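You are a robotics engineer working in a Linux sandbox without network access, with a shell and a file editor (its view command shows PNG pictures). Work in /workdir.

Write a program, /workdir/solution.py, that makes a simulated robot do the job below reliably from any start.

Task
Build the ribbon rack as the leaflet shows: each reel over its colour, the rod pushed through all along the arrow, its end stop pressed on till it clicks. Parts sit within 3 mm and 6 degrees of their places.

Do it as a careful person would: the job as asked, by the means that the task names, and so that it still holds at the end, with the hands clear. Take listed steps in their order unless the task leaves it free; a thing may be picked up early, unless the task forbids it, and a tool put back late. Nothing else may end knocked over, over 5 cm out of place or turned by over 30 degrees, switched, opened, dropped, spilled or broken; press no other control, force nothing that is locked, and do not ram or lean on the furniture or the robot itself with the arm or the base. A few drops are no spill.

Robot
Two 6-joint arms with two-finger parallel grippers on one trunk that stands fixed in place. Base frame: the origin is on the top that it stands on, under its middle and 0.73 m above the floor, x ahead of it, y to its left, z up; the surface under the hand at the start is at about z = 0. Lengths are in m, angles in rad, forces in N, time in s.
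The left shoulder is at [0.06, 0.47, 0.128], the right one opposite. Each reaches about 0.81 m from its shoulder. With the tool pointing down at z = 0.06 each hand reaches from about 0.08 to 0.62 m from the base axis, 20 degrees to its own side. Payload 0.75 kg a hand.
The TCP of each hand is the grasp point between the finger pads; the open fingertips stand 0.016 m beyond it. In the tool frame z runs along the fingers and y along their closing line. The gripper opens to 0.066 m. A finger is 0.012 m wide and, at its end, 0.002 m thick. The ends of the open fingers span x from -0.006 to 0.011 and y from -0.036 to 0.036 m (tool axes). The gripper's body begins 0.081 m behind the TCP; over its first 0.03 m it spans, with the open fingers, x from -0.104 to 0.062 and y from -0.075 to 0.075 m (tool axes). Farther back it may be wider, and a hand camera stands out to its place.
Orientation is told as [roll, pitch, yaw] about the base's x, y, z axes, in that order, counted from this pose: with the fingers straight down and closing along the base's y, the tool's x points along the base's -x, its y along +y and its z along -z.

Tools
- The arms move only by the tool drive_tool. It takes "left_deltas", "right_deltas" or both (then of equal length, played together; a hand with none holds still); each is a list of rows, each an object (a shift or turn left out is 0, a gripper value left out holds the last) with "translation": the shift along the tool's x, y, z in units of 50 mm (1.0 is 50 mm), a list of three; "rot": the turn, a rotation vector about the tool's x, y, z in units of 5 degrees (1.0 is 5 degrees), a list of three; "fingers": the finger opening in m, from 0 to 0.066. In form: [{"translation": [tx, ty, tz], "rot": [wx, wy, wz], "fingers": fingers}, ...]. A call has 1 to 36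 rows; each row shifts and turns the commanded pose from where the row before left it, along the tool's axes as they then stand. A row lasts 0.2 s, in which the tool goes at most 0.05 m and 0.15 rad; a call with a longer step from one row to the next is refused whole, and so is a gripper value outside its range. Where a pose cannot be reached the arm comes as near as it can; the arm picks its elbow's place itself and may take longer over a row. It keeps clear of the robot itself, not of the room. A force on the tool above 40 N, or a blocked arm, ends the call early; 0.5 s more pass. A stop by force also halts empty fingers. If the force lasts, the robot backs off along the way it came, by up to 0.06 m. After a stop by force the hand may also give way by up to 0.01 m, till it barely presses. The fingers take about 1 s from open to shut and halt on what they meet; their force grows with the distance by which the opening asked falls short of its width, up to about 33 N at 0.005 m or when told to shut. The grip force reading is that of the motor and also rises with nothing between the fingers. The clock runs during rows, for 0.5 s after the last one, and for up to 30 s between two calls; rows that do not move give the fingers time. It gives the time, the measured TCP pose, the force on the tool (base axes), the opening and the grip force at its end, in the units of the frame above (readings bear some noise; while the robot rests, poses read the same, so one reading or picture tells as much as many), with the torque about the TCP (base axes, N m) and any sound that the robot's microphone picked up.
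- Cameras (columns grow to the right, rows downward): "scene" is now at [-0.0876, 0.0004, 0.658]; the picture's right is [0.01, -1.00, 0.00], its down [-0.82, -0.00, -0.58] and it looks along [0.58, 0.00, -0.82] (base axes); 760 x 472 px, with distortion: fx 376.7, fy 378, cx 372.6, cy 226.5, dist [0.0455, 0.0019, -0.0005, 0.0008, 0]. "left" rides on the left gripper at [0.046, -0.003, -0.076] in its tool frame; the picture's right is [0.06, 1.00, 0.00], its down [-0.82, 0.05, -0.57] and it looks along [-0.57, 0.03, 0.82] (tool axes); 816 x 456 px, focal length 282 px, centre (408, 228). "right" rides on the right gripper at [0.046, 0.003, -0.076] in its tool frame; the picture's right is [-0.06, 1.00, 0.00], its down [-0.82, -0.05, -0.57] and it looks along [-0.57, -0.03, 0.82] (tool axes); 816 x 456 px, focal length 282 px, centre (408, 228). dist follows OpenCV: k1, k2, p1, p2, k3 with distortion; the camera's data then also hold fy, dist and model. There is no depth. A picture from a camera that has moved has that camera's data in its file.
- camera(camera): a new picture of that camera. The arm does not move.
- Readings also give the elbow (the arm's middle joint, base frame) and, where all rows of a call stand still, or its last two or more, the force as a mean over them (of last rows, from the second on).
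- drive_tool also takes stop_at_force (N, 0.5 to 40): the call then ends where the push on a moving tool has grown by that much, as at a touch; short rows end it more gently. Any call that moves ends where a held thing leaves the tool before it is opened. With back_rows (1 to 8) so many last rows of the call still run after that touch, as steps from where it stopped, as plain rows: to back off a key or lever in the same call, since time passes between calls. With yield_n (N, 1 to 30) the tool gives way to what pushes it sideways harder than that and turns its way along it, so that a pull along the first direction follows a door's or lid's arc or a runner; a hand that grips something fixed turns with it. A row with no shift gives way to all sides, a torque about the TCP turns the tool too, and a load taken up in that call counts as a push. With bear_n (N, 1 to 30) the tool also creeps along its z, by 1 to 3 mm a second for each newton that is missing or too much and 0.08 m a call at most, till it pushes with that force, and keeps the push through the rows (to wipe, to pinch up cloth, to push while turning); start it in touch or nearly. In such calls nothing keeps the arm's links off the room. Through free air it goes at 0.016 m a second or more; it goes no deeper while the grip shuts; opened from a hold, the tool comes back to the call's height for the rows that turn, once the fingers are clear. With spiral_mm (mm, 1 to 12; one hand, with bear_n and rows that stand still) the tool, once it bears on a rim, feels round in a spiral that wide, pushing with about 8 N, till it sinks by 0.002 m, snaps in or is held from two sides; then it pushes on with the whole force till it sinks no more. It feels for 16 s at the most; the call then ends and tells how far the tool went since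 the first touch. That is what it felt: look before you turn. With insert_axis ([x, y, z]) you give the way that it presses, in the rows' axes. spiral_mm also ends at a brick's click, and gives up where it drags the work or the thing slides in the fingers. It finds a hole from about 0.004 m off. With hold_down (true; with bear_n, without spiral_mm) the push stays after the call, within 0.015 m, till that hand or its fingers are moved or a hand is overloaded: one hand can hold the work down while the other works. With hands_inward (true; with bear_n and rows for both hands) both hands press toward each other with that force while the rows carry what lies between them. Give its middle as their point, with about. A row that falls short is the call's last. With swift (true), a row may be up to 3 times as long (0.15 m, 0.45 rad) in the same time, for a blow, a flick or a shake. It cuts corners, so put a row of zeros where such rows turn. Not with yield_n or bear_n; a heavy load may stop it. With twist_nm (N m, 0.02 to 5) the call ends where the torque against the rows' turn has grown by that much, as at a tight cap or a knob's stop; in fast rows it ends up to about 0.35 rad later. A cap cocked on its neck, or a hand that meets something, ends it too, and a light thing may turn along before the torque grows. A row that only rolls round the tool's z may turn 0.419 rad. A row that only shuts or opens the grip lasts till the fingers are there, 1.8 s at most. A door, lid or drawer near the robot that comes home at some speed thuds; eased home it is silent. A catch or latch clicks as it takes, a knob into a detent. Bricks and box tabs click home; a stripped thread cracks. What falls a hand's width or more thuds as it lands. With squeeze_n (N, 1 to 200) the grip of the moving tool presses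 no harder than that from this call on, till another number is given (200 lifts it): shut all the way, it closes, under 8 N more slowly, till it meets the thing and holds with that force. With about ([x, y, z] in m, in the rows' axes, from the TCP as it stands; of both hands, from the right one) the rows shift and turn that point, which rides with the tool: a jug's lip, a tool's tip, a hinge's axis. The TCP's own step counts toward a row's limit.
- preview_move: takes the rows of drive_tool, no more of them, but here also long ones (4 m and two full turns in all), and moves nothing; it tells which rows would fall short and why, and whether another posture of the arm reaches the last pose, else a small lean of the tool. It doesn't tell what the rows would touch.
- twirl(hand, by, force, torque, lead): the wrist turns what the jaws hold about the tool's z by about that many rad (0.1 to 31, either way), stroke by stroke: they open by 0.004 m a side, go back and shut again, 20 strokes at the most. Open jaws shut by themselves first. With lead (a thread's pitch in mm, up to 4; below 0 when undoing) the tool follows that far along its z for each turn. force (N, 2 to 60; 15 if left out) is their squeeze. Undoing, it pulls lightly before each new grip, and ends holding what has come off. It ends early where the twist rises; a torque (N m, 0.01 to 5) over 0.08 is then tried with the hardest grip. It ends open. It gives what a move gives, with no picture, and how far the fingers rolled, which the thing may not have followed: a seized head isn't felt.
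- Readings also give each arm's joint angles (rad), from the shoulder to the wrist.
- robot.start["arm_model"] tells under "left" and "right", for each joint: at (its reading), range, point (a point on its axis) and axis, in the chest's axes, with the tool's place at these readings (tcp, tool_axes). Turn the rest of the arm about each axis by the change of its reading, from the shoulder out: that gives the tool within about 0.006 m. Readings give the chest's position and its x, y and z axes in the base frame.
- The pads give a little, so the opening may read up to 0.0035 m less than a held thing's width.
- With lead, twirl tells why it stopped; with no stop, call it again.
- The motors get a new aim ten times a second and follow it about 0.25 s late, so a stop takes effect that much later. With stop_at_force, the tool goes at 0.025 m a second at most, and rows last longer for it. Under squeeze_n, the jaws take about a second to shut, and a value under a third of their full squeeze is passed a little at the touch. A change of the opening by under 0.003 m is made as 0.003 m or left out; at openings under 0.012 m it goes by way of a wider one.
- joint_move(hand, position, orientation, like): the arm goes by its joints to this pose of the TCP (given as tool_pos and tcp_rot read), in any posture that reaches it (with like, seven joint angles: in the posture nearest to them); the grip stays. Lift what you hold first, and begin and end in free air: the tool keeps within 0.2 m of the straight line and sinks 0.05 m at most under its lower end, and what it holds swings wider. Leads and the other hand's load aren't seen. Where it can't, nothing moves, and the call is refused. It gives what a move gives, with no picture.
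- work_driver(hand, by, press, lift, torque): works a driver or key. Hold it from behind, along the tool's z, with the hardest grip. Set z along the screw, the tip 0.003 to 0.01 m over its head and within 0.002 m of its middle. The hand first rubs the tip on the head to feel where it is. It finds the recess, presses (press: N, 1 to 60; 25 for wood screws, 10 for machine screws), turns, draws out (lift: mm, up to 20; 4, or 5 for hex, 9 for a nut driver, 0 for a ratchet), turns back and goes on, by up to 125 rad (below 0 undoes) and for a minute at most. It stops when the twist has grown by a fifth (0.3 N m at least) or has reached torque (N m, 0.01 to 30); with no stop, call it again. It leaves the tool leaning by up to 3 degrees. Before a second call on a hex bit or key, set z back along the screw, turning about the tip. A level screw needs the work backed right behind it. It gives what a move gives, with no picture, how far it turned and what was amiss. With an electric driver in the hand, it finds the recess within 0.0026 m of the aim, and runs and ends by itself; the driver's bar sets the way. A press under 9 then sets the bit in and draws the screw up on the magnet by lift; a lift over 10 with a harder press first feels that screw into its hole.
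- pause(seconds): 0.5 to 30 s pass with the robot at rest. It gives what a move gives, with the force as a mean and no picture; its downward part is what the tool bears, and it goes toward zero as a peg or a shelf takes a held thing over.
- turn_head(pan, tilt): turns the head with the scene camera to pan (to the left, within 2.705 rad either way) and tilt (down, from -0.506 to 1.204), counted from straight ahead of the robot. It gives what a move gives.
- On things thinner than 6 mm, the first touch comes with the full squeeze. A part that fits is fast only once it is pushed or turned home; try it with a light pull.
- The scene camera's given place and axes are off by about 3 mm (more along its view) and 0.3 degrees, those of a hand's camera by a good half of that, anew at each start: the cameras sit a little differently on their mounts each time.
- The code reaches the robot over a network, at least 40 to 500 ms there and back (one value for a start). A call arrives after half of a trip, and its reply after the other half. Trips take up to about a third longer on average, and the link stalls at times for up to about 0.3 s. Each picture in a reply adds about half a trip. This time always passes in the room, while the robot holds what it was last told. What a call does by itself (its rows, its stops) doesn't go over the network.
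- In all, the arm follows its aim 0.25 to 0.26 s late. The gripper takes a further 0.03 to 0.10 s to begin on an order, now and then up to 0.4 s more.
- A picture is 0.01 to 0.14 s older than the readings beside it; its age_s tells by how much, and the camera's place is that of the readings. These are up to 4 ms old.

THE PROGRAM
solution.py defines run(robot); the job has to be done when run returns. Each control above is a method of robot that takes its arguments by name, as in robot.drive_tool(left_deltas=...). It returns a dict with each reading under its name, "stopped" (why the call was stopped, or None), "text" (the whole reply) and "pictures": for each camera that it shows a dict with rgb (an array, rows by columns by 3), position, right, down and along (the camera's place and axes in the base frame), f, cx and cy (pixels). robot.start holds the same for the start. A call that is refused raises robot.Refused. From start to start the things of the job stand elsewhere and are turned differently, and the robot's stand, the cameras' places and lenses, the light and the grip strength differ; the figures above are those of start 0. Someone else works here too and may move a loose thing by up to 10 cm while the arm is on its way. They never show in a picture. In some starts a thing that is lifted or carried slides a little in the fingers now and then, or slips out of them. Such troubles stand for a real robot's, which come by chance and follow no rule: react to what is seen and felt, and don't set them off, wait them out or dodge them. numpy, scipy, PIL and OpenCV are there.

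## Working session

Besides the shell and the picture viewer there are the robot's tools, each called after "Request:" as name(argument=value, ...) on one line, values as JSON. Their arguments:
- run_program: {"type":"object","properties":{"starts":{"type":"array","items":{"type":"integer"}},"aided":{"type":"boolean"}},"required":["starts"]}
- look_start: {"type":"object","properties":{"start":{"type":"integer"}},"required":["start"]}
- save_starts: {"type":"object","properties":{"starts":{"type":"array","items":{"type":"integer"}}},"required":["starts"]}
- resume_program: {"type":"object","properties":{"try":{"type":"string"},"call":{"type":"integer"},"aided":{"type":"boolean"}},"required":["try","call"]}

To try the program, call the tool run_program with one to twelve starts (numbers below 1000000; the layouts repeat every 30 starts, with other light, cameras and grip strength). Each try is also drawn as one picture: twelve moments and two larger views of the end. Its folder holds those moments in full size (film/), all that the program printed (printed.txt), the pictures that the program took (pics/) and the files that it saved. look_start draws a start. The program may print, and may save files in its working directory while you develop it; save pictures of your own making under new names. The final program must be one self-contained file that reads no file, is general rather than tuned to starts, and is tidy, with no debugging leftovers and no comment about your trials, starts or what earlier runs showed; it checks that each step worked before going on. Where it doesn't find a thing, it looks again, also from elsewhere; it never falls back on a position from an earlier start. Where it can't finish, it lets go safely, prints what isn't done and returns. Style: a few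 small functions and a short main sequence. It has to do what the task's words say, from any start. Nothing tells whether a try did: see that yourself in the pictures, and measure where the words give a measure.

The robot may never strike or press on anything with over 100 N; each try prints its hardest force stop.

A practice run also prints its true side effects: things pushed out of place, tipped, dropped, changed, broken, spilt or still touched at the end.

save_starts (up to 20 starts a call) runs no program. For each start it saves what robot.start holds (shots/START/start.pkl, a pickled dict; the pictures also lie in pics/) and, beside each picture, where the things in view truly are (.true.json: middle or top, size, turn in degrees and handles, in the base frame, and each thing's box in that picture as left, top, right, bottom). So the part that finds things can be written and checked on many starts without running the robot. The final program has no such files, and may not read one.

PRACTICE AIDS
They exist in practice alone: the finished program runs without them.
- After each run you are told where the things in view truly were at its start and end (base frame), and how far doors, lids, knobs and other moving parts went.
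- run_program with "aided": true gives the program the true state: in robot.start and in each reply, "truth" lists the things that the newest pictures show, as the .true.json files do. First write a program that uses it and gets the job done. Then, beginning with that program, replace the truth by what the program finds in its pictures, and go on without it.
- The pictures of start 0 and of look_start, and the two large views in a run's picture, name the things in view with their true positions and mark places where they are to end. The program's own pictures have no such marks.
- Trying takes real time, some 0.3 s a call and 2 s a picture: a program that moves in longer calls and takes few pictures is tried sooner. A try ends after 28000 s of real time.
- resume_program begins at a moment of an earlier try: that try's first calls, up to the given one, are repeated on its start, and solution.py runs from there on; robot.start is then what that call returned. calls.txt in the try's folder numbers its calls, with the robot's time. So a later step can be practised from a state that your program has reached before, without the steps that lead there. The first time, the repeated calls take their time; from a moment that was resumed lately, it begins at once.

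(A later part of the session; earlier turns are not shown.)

```bash
cd /workdir; cat src/75_rod* src/78_bar* src/90_main*
```

```text
# ---------------------------------------------------------------- rod and end stop

HEAD, GRIP, THREAD, HALFWAY = -116, -50, 229, 150
ROUND, SHAFT = 21.6, 9.8
ROLLS = 0, -15, 15, -30, 30, -42, 42


def by_ends(hands, base):
    """The hand on the side of the arrow, and the other."""
    return sorted(hands, key=lambda hand: -hand.sign * base.pose[1, 0])


def rod_seat(base):
    return base.pose @ step(2.8, ROW, AXLE - 0.8) @ turn(z=180)


def threaded(base, depth, tip=0, head=6):
    """The rod with its tip so deep behind the first divider's face, and its two ends so much too high (mm)."""
    return tilted(rod_seat(base), (125.5, 0, 0), (depth - THREAD, 0, tip), (0, np.degrees((head - tip) / 240)))


def tips_below(pitch, depth):
    """A leaning grip whose lowest fingertip corner reaches so far (mm) below the part's axis."""
    angle = np.radians(pitch)
    return lean(pitch) @ step(-2, 0, (depth - 6 * abs(np.sin(angle))) / np.cos(angle) - 15.7)


def round_ways(pose, seat, grip, pitches, depths, rolls=ROLLS, seat_rolls=(0,), width=ROUND):
    """Grips across a round part that lies along x; the hand may lean aside by any of the rolls to take it and to put it."""
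    return [Way(abs(pitch - pitches[0]) / 8 + (abs(a) + abs(b)) / 10 + (depths[0] - depth) / 2,
                turn(x=b) @ grip @ tips_below(pitch, depth), width, pose @ turn(x=a - b), seat)
            for pitch in pitches for depth in depths for a in rolls for b in seat_rolls]


def threading_ways(hand, base, *choices):
    """Grips on the rod's shaft, dearer where they leave the hand little room at either end of its stroke."""
    ways = round_ways(hand.world.rod.pose, threaded(base, 0), step(GRIP), *choices, (0, -15, 15), SHAFT)
    rooms = [min(hand.margin(threaded(base, depth) @ way.grip) for depth in (-60, HALFWAY)) for way in ways]
    return [way._replace(cost=way.cost + max(10 - room, 0)) for way, room in zip(ways, rooms)]


def lookouts(hand, base):
    """Poses from which a hand sees the arrow's end of the rack: from right above the axle, and from the robot's side."""
    side = -np.sign(base.pose[0, 1])
    above = [base.pose @ step(x, ROW, z) @ lean(pitch) for x in (20, -20, -60, -100, -140) for z, pitch in ((150, 20), (150, 35), (135, 45))]
    beside = [base.pose @ step(x, ROW + 100 * side, 100) @ turn(z=-side * yaw) @ lean(pitch)
              for x, yaw in ((60, 36), (20, 30), (-20, 26), (-60, 22)) for pitch in (45, 35)]
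    return [max(poses, key=lambda pose: min(hand.margin(hand.raised(pose)), hand.margin(pose), 10)) for poses in (above, beside)]


def aim_rod(hand, base, slack):
    """The other hand looks where the rod is: sideways and lengthways from above, then its height from the side."""
    mate, rod, fixed = hand.mate, hand.load, 0.01
    mate.grip(66)
    slacks = (7, slack, fixed, fixed, fixed, slack / 4), (fixed, fixed, slack, fixed, slack / 4, fixed)
    for lookout, free in zip(lookouts(mate, base), slacks):
        mate.fly(lookout)
        hand.take(mate.reply)
        view = mate.sight(base, FIRST_LOOK)
        seen = mate.measure(view, rod, free)
        shot(mate, view, 'rod', [rod])  # dev
        if not seen:
            raise Lost(f'the rod is not seen in the {hand.side} hand')
        hand.pose = hand.carrying(rod.pose)


def rod_depth(base, rod):
    return THREAD + between(rod_seat(base), rod.pose)[0] / MM


def push_rod(hand, base, depth, low):
    """Pushes the rod on, its tip aimed so low (mm). It ran freely if it kept up and the other hand saw the rack stay."""
    hand.feel(hand.carrying(threaded(base, depth, -low, 6 - depth / 57)), pace=0.003)
    before = base.pose
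    hand.mate.measure(hand.mate.picture(), base, (7, 2, 0.01, 0.01, 0.01, 1))
    note(' PUSH', float(depth), between(before, base.pose), between(rod_seat(base), hand.load.pose), hand.force)  # dev
    return between(before, base.pose)[0] > -1.7 * MM and rod_depth(base, hand.load) > depth - 15


def enter_rod(hand, base):
    for attempt in range(4):
        for slack in (12, 3):
            hand.move(hand.carrying(threaded(base, -45, slack - 3, slack + 3)), pace=0.008)
            aim_rod(hand, base, slack)
        start, onward = (hand.carrying(threaded(base, depth)) for depth in (-9, 0))
        hand.settle(start, onward, (3, 1, 1, 9, 0.6, 0.6), hand.hold @ step(125.5))
        if all(push_rod(hand, base, depth, low) for depth, low in ((4, 0), (12, 1), (20, 3))):
            return
    raise Trouble('the rod does not find the first hole')


def drive_rod(hand, base, end):
    """Pushes the rod on till it is so deep, or home. Where it catches, it is drawn back and led in lower."""
    rod = hand.load
    for low in range(5, 10):
        depth, free = rod_depth(base, rod), True
        while free and depth < end:
            depth = min(depth + (18 if depth < THREAD - 25 else 5), end)
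            free = push_rod(hand, base, depth, low)
        if free or rod_depth(base, rod) > THREAD - 8:
            hand.feel(hand.carrying(threaded(base, rod_depth(base, rod), 0, 0)))
            return
        push_rod(hand, base, rod_depth(base, rod) - 15, low)
    raise Trouble('the rod does not go through')


def pass_rod(giver, base, rod):
    """Fetches the rod and holds it out over the rack, where the other hand takes it."""
    taker, side = giver.mate, -np.sign(base.pose[0, 1])
    shown = base.pose @ step(30, 60 * side, 135) @ turn(z=180)
    ways = round_ways(rod.pose, shown, step(38) @ turn(z=180), (45,), (10, 7, 4), width=SHAFT)
    make_way(giver)
    pick(giver, rod, ways, 25)
    giver.fly(giver.carrying(shown))
    giver.sight(base, FIRST_LOOK)
    giver.move(giver.carrying(shown), pace=0.008)
    rod.on, rod.loose = base, True
    ways = threading_ways(taker, base, (33, 28, 40), (12,), (0, -15, 15))
    try:
        grasp(taker, rod, best_way(taker, rod, ways), 25, slack=(1, 5, 5, 0.01, 3, 2), gap=18)
    finally:
        rod.on = None
    giver.load = None
    giver.grip(30)
    giver.move(backed(giver.pose, 20), shift(*-0.06 * giver.pose[:3, 2]) @ backed(giver.pose, 20), pace=0.008)
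    giver.park()


def thread_rod(hands, kit):
    """Holds the rod by its shaft, where it cannot sag in the fingers, and leads it in till the dividers bear it."""
    (hand, mate), base, rod = by_ends(hands, kit.base), kit.base, kit.rod
    if hand.load is not rod and (mate.load is rod or rod.pose[1, 3] * hand.sign < -0.05):
        pass_rod(mate, base, rod)
    make_way(hand)
    pick(hand, rod, threading_ways(hand, base, (28, 18, 38), (12, 8, 4), ROLLS), 25)
    hand.fly(hand.carrying(threaded(base, -60, 30, 30)))
    try:
        enter_rod(hand, base)
        drive_rod(hand, base, HALFWAY)
    except Trouble:
        if rod_depth(base, rod) > -10 and hand.holds():
            hand.feel(hand.carrying(threaded(base, -45)), pace=0.004)
        raise
    depth = rod_depth(base, rod)
    let_go(hand, base, 24)
    rod.pose = threaded(base, depth, 0, 0)
    for part in (rod, *kit.reels):
        part.loose = True


def hold_head(hand, base, rod):
    ways = round_ways(rod.pose, rod_seat(base), step(HEAD - 1), (30, 20, 40), (10,), (0,))
    grasp(hand, rod, best_way(hand, rod, ways), 25, slack=(4, 0.5, 0.5, 0.01, 0.1, 0.2))
    rod.loose = True


def push_rod_home(hands, kit):
    (hand, mate), base, rod = by_ends(hands, kit.base), kit.base, kit.rod
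    mate.fly(lookouts(mate, base)[1])
    mate.sight(base, FIRST_LOOK)
    hold_head(hand, base, rod)
    try:
        drive_rod(hand, base, THREAD + 22)
    finally:
        depth = min(rod_depth(base, rod), THREAD)
        let_go(hand, base, 34)
        rod.pose = threaded(base, depth, 0, 0)
    mate.park()


def lay_in_groove(hand, base, stop):
    """Lays the end stop where either hand can take it."""
    seats = [base.pose @ step(x, GROOVE, DECK + 10.7) @ turn(z=180) for x in (0, 30, -30, 60)]
    seat = max(seats, key=lambda seat: min(h.margin(seat @ lean(20 * -h.sign)) for h in (hand, hand.mate)))
    pick(hand, stop, round_ways(stop.pose, seat, step(), (10, 0, 20, -10, 30), (5.5,), (0,), (0, -15, 15)), 20)
    if not insert(hand, base, step(z=12) @ seat, lambda: lower(hand, seat, (-1,), 4), (3, 1, 3, 9, 2, 2), (1, 0.2, 1, 0.01, 1, 0.5)):
        raise Trouble('the end stop does not come to lie in the groove')
    let_go(hand, base, 28)
    stop.pose, stop.loose = seat, True


def stop_seat(base):
    return rod_seat(base) @ step(120.5)


def press_together(hands, relaxed, force):
    """The first hand pushes with this force and the second against it. Tells whether something clicked."""
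    rows = {}
    for hand, q, sign in zip(hands, relaxed, (1, -1)):
        aims = [hand.forward(a) for a in np.linspace(hand.inverse(hand.aim), q + hand.strain(sign * force), 5)[1:]]
        rows[hand.side + '_deltas'], hand.aim = hand.rows(aims) + [{}], aims[-1]
    reply = hands[0].robot.drive_tool(**rows)
    for hand in hands:
        hand.take(reply)
        hand.aim, hand.goal = hand.reading if reply['stopped'] else hand.aim, hand.reading
    note(' PRESS', norm(force), reply.get('heard'), reply['stopped'], hands[0].force, hands[1].force)  # dev
    return bool(reply.get('heard'))


def press_stop(hand, base, stop):
    """Leads the stop onto the tip and presses, harder and harder, against the hand at the head till it clicks."""
    hands, seat, slip = (hand, hand.mate), stop_seat(base), (1, 0.2, 1, 0.01, 1, 0.5)
    hand.fly(hand.carrying(seat @ step(45, 0, 30)))
    hand.measure(hand.sight(base, FIRST_LOOK), stop, slip)
    for attempt in range(4):
        hand.move(hand.carrying(seat @ step(32, 0, 12)), pace=0.008)
        view = hand.sight(base)
        hand.measure(view, stop, slip)
        shot(hand, view, 'before')  # dev
        hand.settle(hand.carrying(seat @ step(22)), hand.carrying(seat), (3, 1, 1, 9, 1.5, 1.5), hand.hold)
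        hand.feel(hand.carrying(seat @ step(6)))
        relaxed = [h.inverse(h.aim) for h in hands]
        for force in (6, 11, 16, 20, 24, 28, 33):
            clicked = press_together(hands, relaxed, -force * seat[:3, 0])
            note('   at', between(seat, stop.pose))  # dev
            if clicked or between(seat, stop.pose)[0] > 9 * MM:
                break
        press_together(hands, relaxed, np.zeros(3))
        if clicked:
            return
        hand.feel(hand.carrying(seat @ step(30)), pace=0.004)
    raise Trouble('the end stop does not click')


def set_stop(hands, kit):
    """One hand holds the rod's head while the other presses the end stop on; the first brings it over, if need be."""
    (mate, hand), base, rod, stop = by_ends(hands, kit.base), kit.base, kit.rod, kit.stop
    if mate.load is stop or (stop.on is not base and hand.load is not stop and stop.pose[1, 3] * hand.sign < -0.05):
        lay_in_groove(mate, base, stop)
    make_way(hand)
    seat, depth = stop_seat(base), 8 if stop.on is base else 5.5
    pick(hand, stop, round_ways(stop.pose, seat, turn(z=180), (30, 20, 40), (depth,), (0, 15, -15)), 20)
    hand.fly(hand.carrying(seat @ step(70, 0, 60)))
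    hold_head(mate, base, rod)
    mate.load, rod.on = None, base
    press_stop(hand, base, stop)
    let_go(hand, base, 34)
    stop.pose, stop.loose = seat, True
    withdraw(mate)


# ---------------------------------------------------------------- guide bar and scale

PEG_TIPS, GROOVE_DEPTH = 16.3, 12


def bar_seat(base):
    return base.pose @ step(0, PEGS[0][1], DECK + 4)


def bar_ways(pose, seat):
    """Grips near the middle, where the bar cannot swing down between the pads."""
    return [Way(abs(pitch - 5) / 8 + abs(x - 15) / 6, step(x) @ tips_below(pitch, -2), 14, pose @ a, seat @ b)
            for x in (15, -15, -40) for pitch in range(-15, 46, 10) for a in FLIPS for b in FLIPS]


def measure_resting(hand, base, seat, level):
    """Where the load lies level at a known height (mm) above its seat, the picture tells how far along it is held."""
    part, view = hand.load, hand.sight(base)
    part.pose = seat @ from_twist(between(seat, part.pose) * (1, 1, 0, 1, 0, 1)) @ step(z=level)
    hand.measure(view, part, (3, 0.3, 0.01, 0.3, 0.01, 0.5))
    shot(hand, view, 'resting')  # dev
    note('  THEN resting', between(seat, part.pose), CALLS[0])  # dev


def move_bar(hand, bar, base, seat):
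    def enter():
        if lower(hand, seat, (11, 4, -1), PEG_TIPS):
            return is_down(hand, base, seat, slip, 3.5)
        measure_resting(hand, base, seat, PEG_TIPS)
    seat, slip = pick(hand, bar, bar_ways(bar.pose, seat), 20).put_as, (0.01, 0.3, 0.3, 0.3, 1.5, 0.5)
    if not insert(hand, base, step(z=25) @ seat, enter, (1, 0.7, 2, 2, 0.6, 0.25), slip, tries=6):
        raise Trouble('the guide bar does not go onto the pegs')
    let_go(hand, base, 22)
    check_seated(hand, bar, seat, (0.5, 0.5, 1, 0.3, 1.5, 0.3))


def scale_seat(base):
    return base.pose @ step(0, GROOVE, DECK - 12)


def scale_ways(pose, seat):
    """In its holder the scale shows its numbers to the robot; in the groove they have to face the rack's front."""
    back = seat[:3, 1] if norm(pose[:3, 3] - seat[:3, 3]) < 0.03 else (1, 0, 0)
    pose = max((pose @ flip for flip in FLIPS), key=lambda pose: pose[:3, 1] @ back)
    return [Way(abs(pitch - 5) / 12 + abs(x) / 6, step(x, 0, 30) @ tips_below(pitch, 15), 3, pose @ a, seat @ a)
            for x in (0, -25, 25, -50, 50, -85) for pitch in range(-25, 46, 10) for a in FLIPS]


def slide_home(hand, seat):
    """With one end in the groove, slides the scale along till the other end drops in."""
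    start = between(seat, hand.load.pose)[0] / MM
    for x in (0, 2, 4, 6, 8, 4, 0, -2, -4, -6):
        hand.feel(hand.carrying(seat @ step(start + x, 0, -1)))
        note('  THEN slide', x, between(seat, hand.load.pose), hand.force, CALLS[0])  # dev
        if height(hand.load, seat) < 3:
            return True
    return False


def move_scale(hand, scale, base, seat):
    def enter():
        sunk = lower(hand, seat @ step(-3), (7,), GROOVE_DEPTH) or hand.spiral()
        return sunk and height(scale, seat) < 9 and slide_home(hand, seat) and is_down(hand, base, seat, slip, 3.5)
    seat, slip = pick(hand, scale, scale_ways(scale.pose, seat), 25, gap=14).put_as, (0.01, 0.3, 0.01, 0.5, 0.01, 0.5)
    if not insert(hand, base, seat @ step(-3, 0, 21), enter, (1.5, 0.5, 2, 1, 0.6, 0.2), slip, tries=6):
        raise Trouble('the scale does not go into the groove')
    let_go(hand, base, 12)
    check_seated(hand, scale, seat, (2, 0.3, 4, 1, 2.5, 0.3))


def set_bar(hands, kit):
    deliver(hands, kit.bar, kit.base, bar_seat(kit.base), [], bar_ways, move_bar)


def set_scale(hands, kit):
    deliver(hands, kit.scale, kit.base, scale_seat(kit.base), [], scale_ways, move_scale)


# ---------------------------------------------------------------- the job

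GLANCES = (0, 0), (0.3, 0.08), (-0.3, 0.08), (0, -0.15)
TRIES = 4


def survey(robot, kit, supports, near):
    """Finds these supports with the things on them, turning the head to look again where one is missed."""
    pan, tilt = robot.start['head pan, tilt']
    for glance, (aside, down) in enumerate(GLANCES):
        if glance:
            robot.turn_head(pan=pan + aside, tilt=tilt + down)
        view = Overview(robot.camera(camera='scene')['pictures']['scene'])
        supports = [support for support in supports if not kit.locate(view, support, near)]
        overview(view, kit)  # dev
        if not supports:
            return
    raise Trouble(f'the {supports[0].name} is not found')


def go_home(hand):
    hand.take(hand.robot.joint_move(hand=hand.side, position=hand.home[:3, 3].tolist(), orientation=[0, 0, 0]))
    hand.aim = hand.goal = hand.home


def get_ready(robot, kit):
    hands = [Hand(robot, side, kit) for side in ('left', 'right')]
    hands[0].mate, hands[1].mate = hands[::-1]
    for hand in hands:
        go_home(hand)
        hand.calibrate()
    return hands


def recover(robot, hands, kit):
    """Takes the hands out of the way and looks anew where the things are."""
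    for hand in sorted(hands, key=lambda hand: bool(hand.load)):
        withdraw(hand)
        if not hand.load:
            go_home(hand)
    free, before = [b for b in kit.parts if all(b is not hand.load for hand in hands)], kit.base.pose
    wanted = [kit.base, *(b.on for b in free if b.on), *(b for b in free if b.missing)]
    survey(robot, kit, list(dict.fromkeys(wanted)), 0.15)
    for hand in hands:
        if hand.load:
            hand.way = hand.way._replace(put_as=kit.base.pose @ inv(before) @ hand.way.put_as)


def steps(kit):
    """The leaflet's steps, each as its name, its function and what that needs besides the hands and the kit."""
    slots, cradles = from_the_right(kit.base, SLOTS), from_the_right(kit.base, CRADLES.values())
    dividers, reels = sorted(kit.dividers, key=lambda b: b.pose[1, 3]), {CRADLES[b.name]: b for b in kit.reels}
    return [*((f'divider {i + 1}', set_divider, dividers[i], x, slots[i + 1:]) for i, x in enumerate(slots)),
            *((reels[x].name, set_reel, reels[x], x, cradles[i + 1:]) for i, x in enumerate(cradles)),
            ('threading the rod', thread_rod), ('pushing the rod home', push_rod_home), ('end stop', set_stop),
            ('guide bar', set_bar), ('scale', set_scale)]


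def persist(robot, hands, kit, name, task, *needs):
    save(name, kit, hands)  # dev
    for tries_left in range(TRIES, 0, -1):
        try:
            return task(hands, kit, *needs)
        except (Trouble, robot.Refused) as trouble:
            print(f'{name}: {trouble}')
            note('TROUBLE', name, trouble)  # dev
            if tries_left == 1:
                raise
            save(f'{name} trouble{tries_left}', kit, hands)  # dev
            recover(robot, hands, kit)


def put_down(hand):
    """Lays the load on the barest spot of the table within the hand's reach."""
    load, others = hand.load, [b for b in hand.world if b is not hand.load]
    points = apply(load.pose, np.linspace(0, load.shape.corners[::5], 5).reshape(-1, 3))
    moves = [shift(*np.r_[(x, y * hand.sign) - load.pose[:2, 3], -points[:, 2].min()]) for x in np.arange(0.1, 0.6, 0.05) for y in np.arange(0.1, 0.5, 0.05)]
    best = max(moves, key=lambda move: min(hand.margin(move @ hand.pose) * 2 * MM,
                                           *(b.distance(apply(move, points)) for b in others))) @ hand.pose
    hand.fly(step(z=25) @ best)
    hand.sink(best)
    let_go(hand, load, hand.way.width + 12)


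def finish(robot, hands):
    for hand in hands:
        try:
            withdraw(hand)
            if hand.load:
                put_down(hand)
                hand.park()
        except (Trouble, robot.Refused) as trouble:
            print(f'The {hand.side} hand could not be taken clear: {trouble}')


def run(robot):
    robot = Counted(robot)  # dev
    kit, hands, todo = Kit(), [], [('the whole rack',)]
    try:
        hands = get_ready(robot, kit)
        survey(robot, kit, [b for b in kit if b.on is b], 1.0)
        todo = steps(kit)
        while todo:
            persist(robot, hands, kit, *todo[0])
            del todo[0]
    except (Trouble, robot.Refused) as trouble:
        print(f"Not done: {', '.join(name for name, *_ in todo)} ({trouble}).")
    finish(robot, hands)
```

```bash
cd /workdir; cat dev.py build.py ed.py solution.py tq.py t41.py t40.py tr.py; ls runs | tail -40
```

```text
import glob, pickle, time, json, sys
for _f in sorted(glob.glob('/workdir/src/*.py')):
    exec(compile(open(_f).read(), _f, 'exec'), globals())
np.set_printoptions(precision=3, suppress=True, linewidth=170)
from mont import mont
def things(r):
    T = {}
    for t in r['truth']: T.setdefault(t['name'], []).append(t)
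    return T
def flat(t): return shift(*t['centre'][:2]) @ turn(z=t['yaw'])
def tool_of(r, h):
    P = shift(*r[h+'_tool_pos']); P[:3,:3] = Rotation.from_euler('xyz', r[h+'_tcp_rot']).as_matrix() @ np.diag([-1.,1,-1]); return P
def mmdeg(t): return np.r_[t[:3]*1000, t[3:]].round(2)
def draw(view, bodies, others=(), s=1, spacing=3, raw=None):
    a = cv2.resize(np.uint8(view.rgb if raw is None else raw)[..., ::-1], None, fx=s, fy=s, interpolation=cv2.INTER_CUBIC)
    o = Outline(view, list(bodies), list(others), spacing); m = o.matches(view)
    for p, k in zip(view.project(o.points)[0], m):
        cv2.circle(a, tuple(np.int32(((p+.5)*s-.5)*16)), 10 if s > 1 else 6, (0, 255, 0) if k > .5 else (0, 255, 255) if k > .2 else (0, 0, 255), -1, cv2.LINE_AA, 4)
    return a
def snap(robot, state, cam, name):
    c = robot.camera(camera=cam)
    pickle.dump({'pic': c['pictures'][cam], 'truth': c.get('truth'), 'r': {k: v for k, v in state.items() if k not in ('pictures',)}, 'cam': cam}, open('%s.pkl' % name, 'wb'))
    return c
def P(xyz, yaw=0, pitch=0, roll=0): return shift(*xyz) @ turn(z=yaw) @ turn(y=pitch) @ turn(x=roll) @ DOWN
def note(*a):
    out=[]
    for x in a:
        if isinstance(x, np.ndarray) and x.shape == (6,): out.append('['+' '.join('%.1f' % v for v in mmdeg(x))+']')
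        elif isinstance(x, (float, np.floating)): out.append('%.2f' % x)
        else: out.append(str(x))
    with open('log.txt', 'a') as f: print(*out, file=f)
COUNT=[0]
def shot(hand, view, name, bodies=None, s=1):
    bodies = bodies or [b for b in hand.world if norm(b.pose[:3,3]-hand.pose[:3,3])<.2+b.shape.radius]
    cv2.imwrite('d%03d_%s.jpg' % (COUNT[0], name), draw(view, bodies, hand.clutter(bodies), s=s)); note('  [d%03d_%s call %d]' % (COUNT[0], name, CALLS[0])); COUNT[0]+=1
def true_world(start):
    T = things(start); W = {}
    W['base'] = Body('base', BASE, flat(T['rack base'][0]))
    c = np.array([t['centre'] for t in T['divider']]); m = c.mean(0); d = c[-1]-c[0]; yaw = np.degrees(np.arctan2(d[1], d[0]))
    W['divider tray'] = Body('divider tray', DIVIDER_TRAY, shift(*m[:2]) @ turn(z=yaw))
    for i in range(6): W['divider%d' % i] = Body('divider%d' % i, DIVIDER, W['divider tray'].pose @ shift((2.5-i)*.044, 0, .006))
    c = {k: np.array(T[k.replace(' reel',' ribbon reel')][0]['centre']) for k in RIBBONS}; yaw = T['red ribbon reel'][0]['yaw']-90
    W['reel tray'] = Body('reel tray', REEL_TRAY, shift(*np.mean(list(c.values()), 0)[:2]) @ turn(z=yaw))
    for k in RIBBONS: W[k] = Body(k, REELS[k], shift(*c[k]) @ turn(z=yaw))
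    t = T['reel rod'][0]; W['rod tray'] = Body('rod tray', ROD_TRAY, flat(t) @ turn(z=90)); W['rod'] = Body('rod', ROD, W['rod tray'].pose @ shift(z=.025))
    W['stop'] = Body('stop', STOP, W['rod tray'].pose @ shift(0, -.051, .016))
    W['bar'] = Body('bar', BAR, flat(T['guide bar'][0]))
    W['scale tray'] = Body('scale tray', SCALE_TRAY, flat(T['brass inch scale'][0])); W['scale'] = Body('scale', SCALE, W['scale tray'].pose @ shift(z=.004))
    for k, b in W.items():
        if k.startswith('divider'): b.on = W['divider tray']
        if k in RIBBONS: b.on = W['reel tray']
        if k in ('rod', 'stop'): b.on = W['rod tray']
        if k == 'scale': b.on = W['scale tray']
    return W
LOG=[]
_take=Arm.take
def take(self, reply):
    _take(self, reply)
_play=Arm.play_out
def play_out(self, aims):
    try: _play(self, aims)
    finally:
        LOG.append(dict(side=self.side, t=self.reply['time'], aim=self.inverse(aims[-1]), q=self.joints, f=self.force, m=np.array(self.reply[self.side+'_torque']), n=len(aims)))
        if len(LOG) % 10 == 0: pickle.dump(LOG, open('log.pkl', 'wb'))
Arm.play_out=play_out
def truth_of(robot, name, near, cam='scene'):
    T = things(robot.camera(camera=cam)).get(name, [])
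    return min(T, key=lambda t: norm(np.array(t['centre'])-near)) if T else None

CALLS=[0]
class Counted:
    def __init__(self, robot): self.r = robot; self.start = robot.start; self.Refused = robot.Refused
    def __getattr__(self, name):
        f = getattr(self.r, name)
        def g(**k):
            CALLS[0] += 1
            r = f(**k)
            if r.get('truth'):
                with open('truths.jsonl', 'a') as o: print(json.dumps([CALLS[0], k.get('camera'), r.get('time'), r['truth']], default=str), file=o)
            if r.get('heard'): note('   HEARD', CALLS[0], r['heard'])
            if r.get('stopped'): note('   STOPPED', CALLS[0], r['stopped'])
            return r
        return g
def begin(robot):
    W = true_world(robot.start); world = list(W.values())
    hands = [Hand(robot, side, world) for side in ('left', 'right')]
    hands[0].mate, hands[1].mate = hands[::-1]
    for a in hands:
        p = [.3, .4*a.sign, .26]
        a.take(robot.joint_move(hand=a.side, position=p, orientation=[0, 0, 0])); a.aim = P(p)
        a.calibrate()
    return W, hands
def save(name, W, hands):
    r = hands[0].robot
    for h in hands: h.robot = None
    pickle.dump((W, hands, CALLS[0]), open(name.replace(' ', '_') + '.state', 'wb'))
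    for h in hands: h.robot = r
    note('SAVED', name, 'after call', CALLS[0], 'time', max(h.reply['time'] for h in hands))
def load(path, robot):
    W, hands, CALLS[0] = pickle.load(open(path, 'rb'))
    for h in hands: h.robot = robot
    if not hasattr(W, 'leaflet'):
        import t31
        W.leaflet = Body('leaflet', LEAFLET, np.eye(4)); W.append(W.leaflet); W.locate(t31.scene(path.split('/')[-2]), W.leaflet)
        W.parts = [*W.dividers, *W.reels, W.rod, W.stop, W.bar, W.scale]
        for r in W.reels: r.name += ' reel'
        for h in hands: h.way = None
    for h in hands:
        if not hasattr(h, 'trim'): h.trim = np.array([h.sag, h.sag])
    hands[0].mate, hands[1].mate = hands[::-1]
    return W, hands

SIGHTS=[]
_sight=Hand.sight
def sight(self, support, *a, **k):
    v=_sight(self, support, *a, **k)
    SIGHTS.append((self.side, support.name, self.reading, self.pose, self.load and self.load.name)); pickle.dump(SIGHTS, open('sights.pkl','wb'))
    return v
Hand.sight=sight
def keep(hand, view, name):
    r=hand.robot; hand.robot=hand.mate.robot=None; sl=view.slopes; view.slopes=None; rgb=view.rgb; view.rgb=np.float16(rgb)
    pickle.dump((hand, view), open(name+'.view','wb')); hand.robot=hand.mate.robot=r; view.slopes=sl; view.rgb=rgb
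def reshape(W):
    for k, b in W.items():
        b.shape = DIVIDER if k[:-1] == 'divider' else REELS[k] if k in REELS else globals()[k.upper().replace(' ', '_')]
def true_in(robot, name, frame, cam):
    T = things(robot.camera(camera=cam)); t = T.get(name, [None])[0]
    if t: return (apply(inv(frame), t['centre'])*1000).round(1).tolist(), t.get('yaw'), t.get('tilt'), t.get('foot_top_z'), T.get('rack base', [{}])[0].get('centre')
def overview(view, kit):
    cv2.imwrite('d%03d_scene.jpg' % COUNT[0], draw(view, list(kit), [], s=2)); note('  [d%03d_scene call %d]' % (COUNT[0], CALLS[0])); COUNT[0]+=1
import glob, sys
text = ''.join(open(f).read() for f in sorted(glob.glob('/workdir/src/*.py')))
if 'dev' in sys.argv:
    open('/workdir/solution.py', 'w').write("import sys; sys.path.insert(0,'/workdir')\nfrom dev import *\n")
else:
    open('/workdir/solution.py', 'w').write(''.join(l for l in text.splitlines(True) if not l.rstrip().endswith('# dev')))
def sub(f,a,b):
    f='/workdir/src/'+f+'.py'; s=open(f).read(); assert s.count(a)==1,(f,a,s.count(a)); open(f,'w').write(s.replace(a,b))
def cut(f,a,b,new):
    f='/workdir/src/'+f+'.py'; s=open(f).read(); i=s.index(a); j=s.index(b,i) if b else len(s); open(f,'w').write(s[:i]+new+s[j:])
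import sys; sys.path.insert(0,'/workdir')
import dev
from dev import *
_insert=dev.insert
def insert(hand, base, start, enter, within, slip, tries=4):
    n=[{'divider':2,'guide bar':3,'scale':4}[hand.load.name]]
    def again():
        ok=enter(); note(' TRIAL', hand.load.name, bool(ok)); n[0]-=1
        return ok and n[0]<=0
    return _insert(hand, base, start, again, within, slip, tries+n[0]-1)
dev.insert=insert
_steps=dev.steps
def some(kit):
    s=_steps(kit); return s[:4]+s[-2:]
dev.steps=some
_run=run
def run(robot):
    _run(robot); robot.camera(camera='scene')
"""tq.py run : key log lines with the truth of the held part at that call"""
import json, sys, re, numpy as np
run=sys.argv[1]; TR={}; base=None
for l in open(f'/workdir/runs/{run}/truths.jsonl'):
    c,cam,t,T=json.loads(l); b=[x for x in T if x['name']=='rack base']
    if b: base=b[0]
    TR[c]=(base,T)
def tru(c,name):
    base,T=TR.get(c,(None,[])); 
    if not base: return ''
    a=np.radians(base['yaw']); out=[]
    for x in T:
        if name in x['name']:
            d=np.array(x['centre'])-base['centre']; out.append((np.hypot(*d[:2]),'   T(%.0f %.0f %.0f) yaw %.0f tilt %s %s'%(1000*(d[0]*np.cos(a)+d[1]*np.sin(a)),1000*(-d[0]*np.sin(a)+d[1]*np.cos(a)),x['centre'][2]*1000,(x['yaw']-base['yaw']+90)%180-90,x.get('tilt'),x.get('foot_top_z'))))
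    return min(out)[1] if out else ''
name=''
for l in open(f'/workdir/runs/{run}/log.txt'):
    l=l.rstrip()
    if re.search('START|DOWN|THEN|SPIRAL|TRIAL|TROUBLE|SEATED|WAY|STOPPED',l):
        if 'START' in l: name=l.split()[1]
        m=re.search(r' (\d+)$',l)
        print(l[:200], tru(int(m.group(1)),name) if m else '')
import json, sys, re, numpy as np
for run in sys.argv[1:]:
    TR={}; base=None
    for l in open(f'/workdir/runs/{run}/truths.jsonl'):
        c,cam,t,T=json.loads(l); b=[x for x in T if x['name']=='rack base']
        if b: base=b[0]
        TR[c]=(base,T)
    errs=[]; head=None; seq=''
    def flush():
        if head: print(head, '| z err %.1f'%np.mean(errs[:3]) if errs else '', seq)
    for l in open(f'/workdir/runs/{run}/log.txt'):
        if l.startswith(' WAY'): flush(); head=l.split()[1][0]+' '+l[l.index('['):l.index(']')+1].replace('.0',''); errs=[]; seq=''; first=None
        if l.startswith('  sight') and head and first is None: first=l.split()[2]; head+=' from '+first
        if l.startswith('  at part'): head+=' at '+' '.join(re.findall(r'-?\d+\.\d',l)[:3])
        if l.startswith('  hold'): head+=' hold '+' '.join(re.findall(r'-?\d+\.\d+',l)[:4])
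        if l.startswith(' START'): name=l.split()[1]; top={'divider':22,'guide':25,'scale':21}[name]; z0={'divider':41,'guide':31,'scale':25}[name]
        m=re.match(r' START.*\[(.*)\] (\d+)',l)
        if m:
            z=float(m.group(1).split()[2])+top; base,T=TR[int(m.group(2))]
            t=max((x for x in T if name in x['name']), key=lambda x:x['centre'][2]); errs.append(z-(t['centre'][2]*1000-z0))
        m=re.match(r'  (DOWN|THEN).* (\d+)$',l)
        if m:
            base,T=TR[int(m.group(2))]; c=[x for x in T if name in x['name']]
            last=min(c,key=lambda x:np.hypot(*(np.array(x['centre'])-t['centre'])[:2]))['centre'][2]*1000-z0
        if l.startswith(' TRIAL'): seq+=' %s%.0f'%('+' if 'True' in l else '-', last)
    flush(); print()
from dev import *
from PIL import Image
def pic(run, name):
    d=json.load(open(f'runs/{run}/pics/{name}.json')); d['rgb']=np.array(Image.open(f'runs/{run}/pics/{name}.png').convert('RGB')); return d
if __name__=='__main__':
    K,hands,_=pickle.load(open('runs/051_start74/bar.state','rb'))
    hands[0].mate, hands[1].mate = hands[::-1]
    h=hands[1]; d=pic('051_start74','015_right'); print({k:v for k,v in d.items() if k!='rgb'})
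    v=View(d); h.reading=v.pose@inv(h.mount); h.opening=0.038; h.place_view(v)
    b=Body('b',BAR,K.bar.pose)
    s=fit(v,[b],h.clutter([K.bar]),h.pose,in_metres(FIRST_LOOK)); print(s)
    o=Outline(v,[b],h.clutter([K.bar]),3); off,st=o.responses(v,4)
    px=v.project(o.points)[0]
    for i in range(0,len(px),12):
        n=o.normals[i]; print(px[i].round(), o.steps[i].round(2), o.leeway[i].round(2), (tone(v.sample((px[i]+2*n)[None,None]))-tone(v.sample((px[i]-2*n)[None,None]))).ravel().round(2), st[i].max().round(2), off[i][st[i].argmax()].round(1), v.sample((px[i]+2*n)[None,None]).ravel().round(), v.sample((px[i]-2*n)[None,None]).ravel().round())
    cv2.imwrite('v/a.png', draw(v,[b],h.clutter([K.bar]),s=3)[:900,900:1500])
"""tr.py run name lo hi : truth of a part in the rack's frame (mm), printed when it changes"""
import json, sys, numpy as np
run,name,lo,hi=sys.argv[1],sys.argv[2],int(sys.argv[3]),int(sys.argv[4]); base=None; last=None
for l in open(f'/workdir/runs/{run}/truths.jsonl'):
    c,cam,t,T=json.loads(l)
    b=[x for x in T if x['name']=='rack base']
    if b: base=b[0]
    if lo<=c<=hi:
        a=np.radians(base['yaw']); out=[]
        for x in T:
            if x['name']==name:
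                d=np.array(x['centre'])-base['centre']; out.append('(%.0f %.0f %.0f) yaw %.0f tilt %s z %s'%(1000*(d[0]*np.cos(a)+d[1]*np.sin(a)),1000*(-d[0]*np.sin(a)+d[1]*np.cos(a)),x['centre'][2]*1000,(x['yaw']-base['yaw']+180)%360-180,x.get('tilt'),x.get('foot_top_z')))
        s=' | '.join(out)+'  base %s'%base['centre'][:2]
        if s!=last and out: print(c,cam or '',s)
        last=s
042_start63
043_start62
044_start62
045_start64
045_start65
045_start66
045_start69
045_start72
045_start74
045_start75
045_start81
046_start64
046_start65
046_start66
046_start69
046_start72
046_start74
046_start75
046_start81
047_start64
047_start66
048_start64
048_start66
048_start69
048_start74
048_start81
049_start64
049_start66
049_start69
049_start74
050_start66
051_start64
051_start66
051_start74
052_start64
052_start66
052_start74
053_start64
053_start66
053_start74
```

```bash
cd /workdir; python3 t41.py 053_start64 053_start66 053_start74 | cut -c1-200; for r in 64 65 66 69 72 74 75 81; do echo == $r; grep -E "PRESS|TROUBLE" runs/046_start$r/log.txt | cut -c1-150 | head -24; done
```

```text
l [-85, 18, 112, 26, 44, -79] from divider at -0.7 1.2 -0.1 hold 10.90 -0.0 -1.3 0.3 | z err -0.7  +1 +2
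r [65, 55, 51, -27, 56, 61] from base at -0.2 -0.6 1.2 hold 10.90 0.0 1.7 1.6 | z err 6.8  -0 -11 -10 -0 -0
r [50, 28, 92, -16, 44, 45] from base at -0.3 1.4 -0.4 hold 10.90 -0.0 -1.0 0.8 | z err 9.2  -0 -0 -0 -10 -11
r [50, 28, 92, -16, 44, 45] from base at -1.9 0.3 1.0 hold 10.90 -0.0 -0.8 -0.8 | z err 0.9  +1 -11 +1
l [-80, 12, 120, 26, 41, -76] from divider at -0.0 1.0 -0.1 hold 10.90 -0.0 -1.8 0.6 | z err -0.2  +1 -10 +1
r [67, 53, 60, -42, 49, 75] from base at -0.1 -0.3 -0.5 hold 10.90 0.0 0.6 1.5 | z err 1.1  +0 -9 -10 -9 -10
r [55, 32, 86, -17, 47, 49] from base at -0.8 0.2 0.6 hold 10.90 -0.0 -0.2 0.2 | z err 4.1  -10 -10 -11 -11 -11
r [55, 32, 86, -17, 47, 49] from base at -0.5 0.4 0.1 hold 10.90 -0.0 -1.0 0.2 | z err 0.4  +2 +3
l [-75, 5, 127, 26, 38, -71] from divider at 0.2 0.4 0.2 hold 10.90 -0.0 -0.4 0.1 | z err 0.4  +0 +1
r [67, 53, 60, -42, 49, 75] from base at -0.2 -1.0 0.5 hold 10.90 0.0 1.3 0.3 | z err 1.8  +2 -9 -9 -10 -10
r [59, 37, 79, -18, 51, 53] from base at 0.0 0.1 0.1 hold 10.90 0.0 0.1 0.3 | z err 0.4  +2 +2
l [-68, -1, 134, 24, 35, -61] from divider at -0.7 0.2 0.7 hold 10.90 -0.0 -0.3 0.5 | z err 0.2  +1 -10 +1
r [67, 53, 59, -42, 49, 75] from base at 1.4 -0.6 -2.2 hold 10.90 0.0 1.2 2.5 | z err 0.3  +2 +1
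r [8, 38, 83, -5, 61, 109] from guide at -1.0 0.2 1.0 hold 13.00 0.8 0.0 -0.6 | z err -0.4  +0 +0 -8 -16 -8 +0
r [67, 29, 94, -4, 61, 136] from scale at 1.2 1.6 -0.3 hold 2.50 -1.6 0.0 0.8 | z err -1.3  +2 +3 +3 +4

l [-74, 25, 102, -15, 69, 143] from divider at -0.2 -0.6 0.2 hold 10.80 0.0 0.2 0.3 | z err 3.9  -10 -11 -11 -11 -11
r [68, 45, 65, -21, 66, 82] from base at -0.3 -0.0 0.6 hold 10.80 -0.0 -0.3 0.0 | z err 0.2  +1 +1
l [-69, 20, 108, -13, 68, 148] from divider at -0.2 -0.2 -0.4 hold 10.80 0.0 0.0 0.9 | z err -0.5  -10 -11 -12 -11 +1
r [66, 52, 58, -32, 65, 85] from base at -0.8 0.1 0.4 hold 10.80 0.0 0.2 -0.1 | z err 0.1  +2 +2
l [-62, 16, 114, -11, 68, 154] from divider at -0.7 0.4 -0.7 hold 10.80 -0.0 -0.6 1.0 | z err 3.7  +1 -10 -10 -11 -10
r [68, 45, 65, -21, 66, 82] from base at -0.5 -0.7 0.6 hold 10.80 0.0 0.3 0.6 | z err 0.2  +1 +3
l [-53, 19, 113, -12, 76, -17] from divider at 0.4 0.3 0.2 hold 10.80 0.0 0.4 0.8 | z err 1.8  -10 -11 -11 -11 -11
r [68, 45, 64, -21, 67, 82] from base at -1.0 0.2 -0.5 hold 10.80 -0.0 -0.6 0.7 | z err 0.5  -10 +1
r [11, 42, 75, 1, 58, -10] from guide at 0.5 -0.4 0.5 hold 12.70 0.1 0.0 0.2 | z err 1.2  -16 -14 -16 -14 +1
r [70, 27, 96, -0, 52, 4] from scale at -0.0 0.7 -0.2 hold 2.50 0.4 0.0 1.1 | z err 0.9  +0 -8 +1 +0

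l [-69, 35, 92, -37, 75, 132] from divider at 0.5 -0.4 0.1 hold 10.80 -0.0 -0.2 0.3 | z err 0.1  +2 +0
r [75, 38, 78, -21, 55, 71] from base at -0.3 -1.2 -2.0 hold 10.80 0.0 0.7 3.1 | z err 4.3  -0 -9 -8 -9 -7
r [46, 43, 67, 10, 87, -151] from base at -0.0 0.6 -0.5 hold 10.80 -0.0 -0.8 0.7 | z err 0.4  +0 +1
l [-75, 22, 106, -22, 61, 120] from divider at 0.4 -0.0 0.8 hold 10.80 -0.0 -0.1 0.4 | z err 4.6  -0 +0
r [75, 38, 78, -21, 55, 71] from base at -0.4 -0.8 -1.3 hold 10.80 0.0 0.5 1.8 | z err 0.5  +1 +0
l [-98, 12, 119, 25, 53, -111] from divider at 0.1 0.9 0.9 hold 10.80 -0.0 -1.1 0.1 | z err 4.4  -11 +0
r [75, 38, 78, -21, 55, 71] from base at 0.8 -0.6 -0.6 hold 10.80 0.0 0.8 1.4 | z err 0.0  +0 +2
l [-112, 13, 127, 43, 63, -137] from divider at -0.1 -0.5 0.2 hold 10.80 0.0 0.4 0.1 | z err 1.9  -11 -11 +0
r [18, 20, 111, 7, 48, -86] from guide at 0.1 0.5 -0.1 hold 12.80 0.2 0.0 1.5 | z err -1.4  -15 +2 -16 +3
r [85, 21, 105, -2, 49, 15] from scale at -0.1 0.7 -0.5 hold 2.40 1.0 0.0 1.3 | z err -1.5  +1 +6 +6 +6

== 64
TROUBLE divider 4 the divider does not go in
 PRESS 6.00 None None [-4.2  7.3 -1.3] [ 1.  -5.8  2.1]
 PRESS 11.00 None None [-8.1 13.6  0.1] [ 9.8 -6.6  4.4]
 PRESS 16.00 snap None [-3.4 12.5  3.1] [ 11.  -12.1   4. ]
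 PRESS 0.00 None None [-2.6  0.7 -2.2] [-5.7 -1.4  2.3]
== 65
TROUBLE divider 4 the divider does not go in
 PRESS 6.00 None None [0.  7.5 2.1] [-5.4 -7.   4.6]
 PRESS 11.00 None None [-5.9 16.8 -0.7] [ -7.5 -13.    5.2]
 PRESS 16.00 None None [-4.8 20.5  0.1] [ -8.4 -15.6   5.6]
 PRESS 20.00 snap stopped in row 5 (left hand): the arm was blocked; the commanded pose is now the measured one [ 4.4 -2.9  0.6] [-1.1 -1.1 -0.2]
 PRESS 0.00 None None [-6.4  1.4 -4.2] [ 0.5  1.2 -4.5]
== 66
TROUBLE divider 1 the divider does not go in
TROUBLE divider 1 the divider does not go in
TROUBLE divider 1 the divider does not go in
TROUBLE divider 1 the divider does not go in
== 69
TROUBLE divider 2 the divider does not go in
 PRESS 6.00 None None [-7.8 11.2  0.6] [-5.1 -9.7  5.8]
 PRESS 11.00 None None [ 1.4 10.9  2.6] [  0.1 -10.    6. ]
 PRESS 16.00 None None [ 4.5 14.3  3. ] [ -6.3 -18.2   4.7]
 PRESS 20.00 None None [-1.4 20.4  1.8] [ -3.6 -19.6   4.7]
 PRESS 24.00 snap stopped in row 5 (left hand): the arm was blocked; the commanded pose is now the measured one [-1.9  1.3 -0.9] [-1.5  0.2  1.1]
 PRESS 0.00 None None [-2.   0.8 -4.1] [ 2.3  0.8 -1.3]
== 72
TROUBLE divider 5 the divider does not go in
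TROUBLE pushing the rod home the rod is not where it was
TROUBLE pushing the rod home the rod was not gripped
TROUBLE pushing the rod home the rod was not gripped
TROUBLE pushing the rod home the rod was not gripped
== 74
TROUBLE divider 1 the divider does not go in
 PRESS 6.00 None None [-3.  -7.8  0.7] [-4.2 11.2  4.2]
 PRESS 11.00 None None [  2.  -13.1   0.8] [-2.3 11.3  7.3]
 PRESS 16.00 None None [ -0.2 -19.   -0.1] [-5.6 21.1  3.9]
 PRESS 20.00 snap None [  1.2 -20.4   0.1] [-6.1 24.9  3.5]
 PRESS 0.00 None None [-5.6 -0.1 -1.7] [-0.8  3.4  0.3]
== 75
TROUBLE end stop the end stop was not gripped
 PRESS 6.00 None None [-5.1  8.4 -0.8] [ 3.4 -4.   5.1]
 PRESS 11.00 None None [-6.5 14.5 -1. ] [  2.6 -11.4   5.2]
 PRESS 16.00 None None [-9.2 18.8 -0.7] [  2.8 -17.6   3.8]
 PRESS 20.00 None None [-8.4 19.   0.6] [  0.5 -20.7   0.6]
 PRESS 24.00 None stopped in row 5 (right hand): the arm was blocked (hand on something outside); the commanded pose is now the measured one [-0.4 -0.
 PRESS 28.00 None stopped in row 5 (right hand): the arm was blocked (hand on something outside); the commanded pose is now the measured one [ 0.1 -1.
 PRESS 33.00 snap stopped in row 5 (right hand): the arm was blocked (hand on something outside); the commanded pose is now the measured one [-1.5 -2.
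 PRESS 0.00 None None [  5.1 -12.9  -6.6] [ 3.6  5.7 -1.5]
TROUBLE guide bar the right arm was stopped: stopped in row 11 (right hand): the held thing left the tool; the commanded pose is now the measured one
== 81
 PRESS 6.00 None None [-5.2 10.9  0.7] [ 0.2 -5.4  4.1]
 PRESS 11.00 None None [-4.8 14.7  1.5] [ -3.1 -13.8   2.6]
 PRESS 16.00 None None [-2.6 16.7  1.5] [ -0.9 -17.    2.9]
 PRESS 20.00 None None [-0.9 19.1  1.9] [  1.8 -18.8   1.6]
 PRESS 24.00 None None [-1.9 22.9  1.1] [  3.3 -18.8   1.8]
 PRESS 28.00 snap None [-3.3 28.6  0.9] [  0.9 -24.   -0.3]
 PRESS 0.00 None None [-1.2 -2.   0.2] [-0.6  4.4  1.6]
TROUBLE guide bar the right arm was stopped: stopped in row 16 (right hand): the arm was blocked (upper arm on something outside); the commanded pose 
TROUBLE guide bar the right arm was stopped: stopped in row 16 (right hand): the arm was blocked (upper arm on something outside); the commanded pose 
TROUBLE guide bar the right arm was stopped: stopped in row 17 (right hand): the arm was blocked (upper arm on something outside); the commanded pose 
TROUBLE guide bar the right arm was stopped: stopped in row 18 (right hand): the arm was blocked (upper arm on something outside); the commanded pose 
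```

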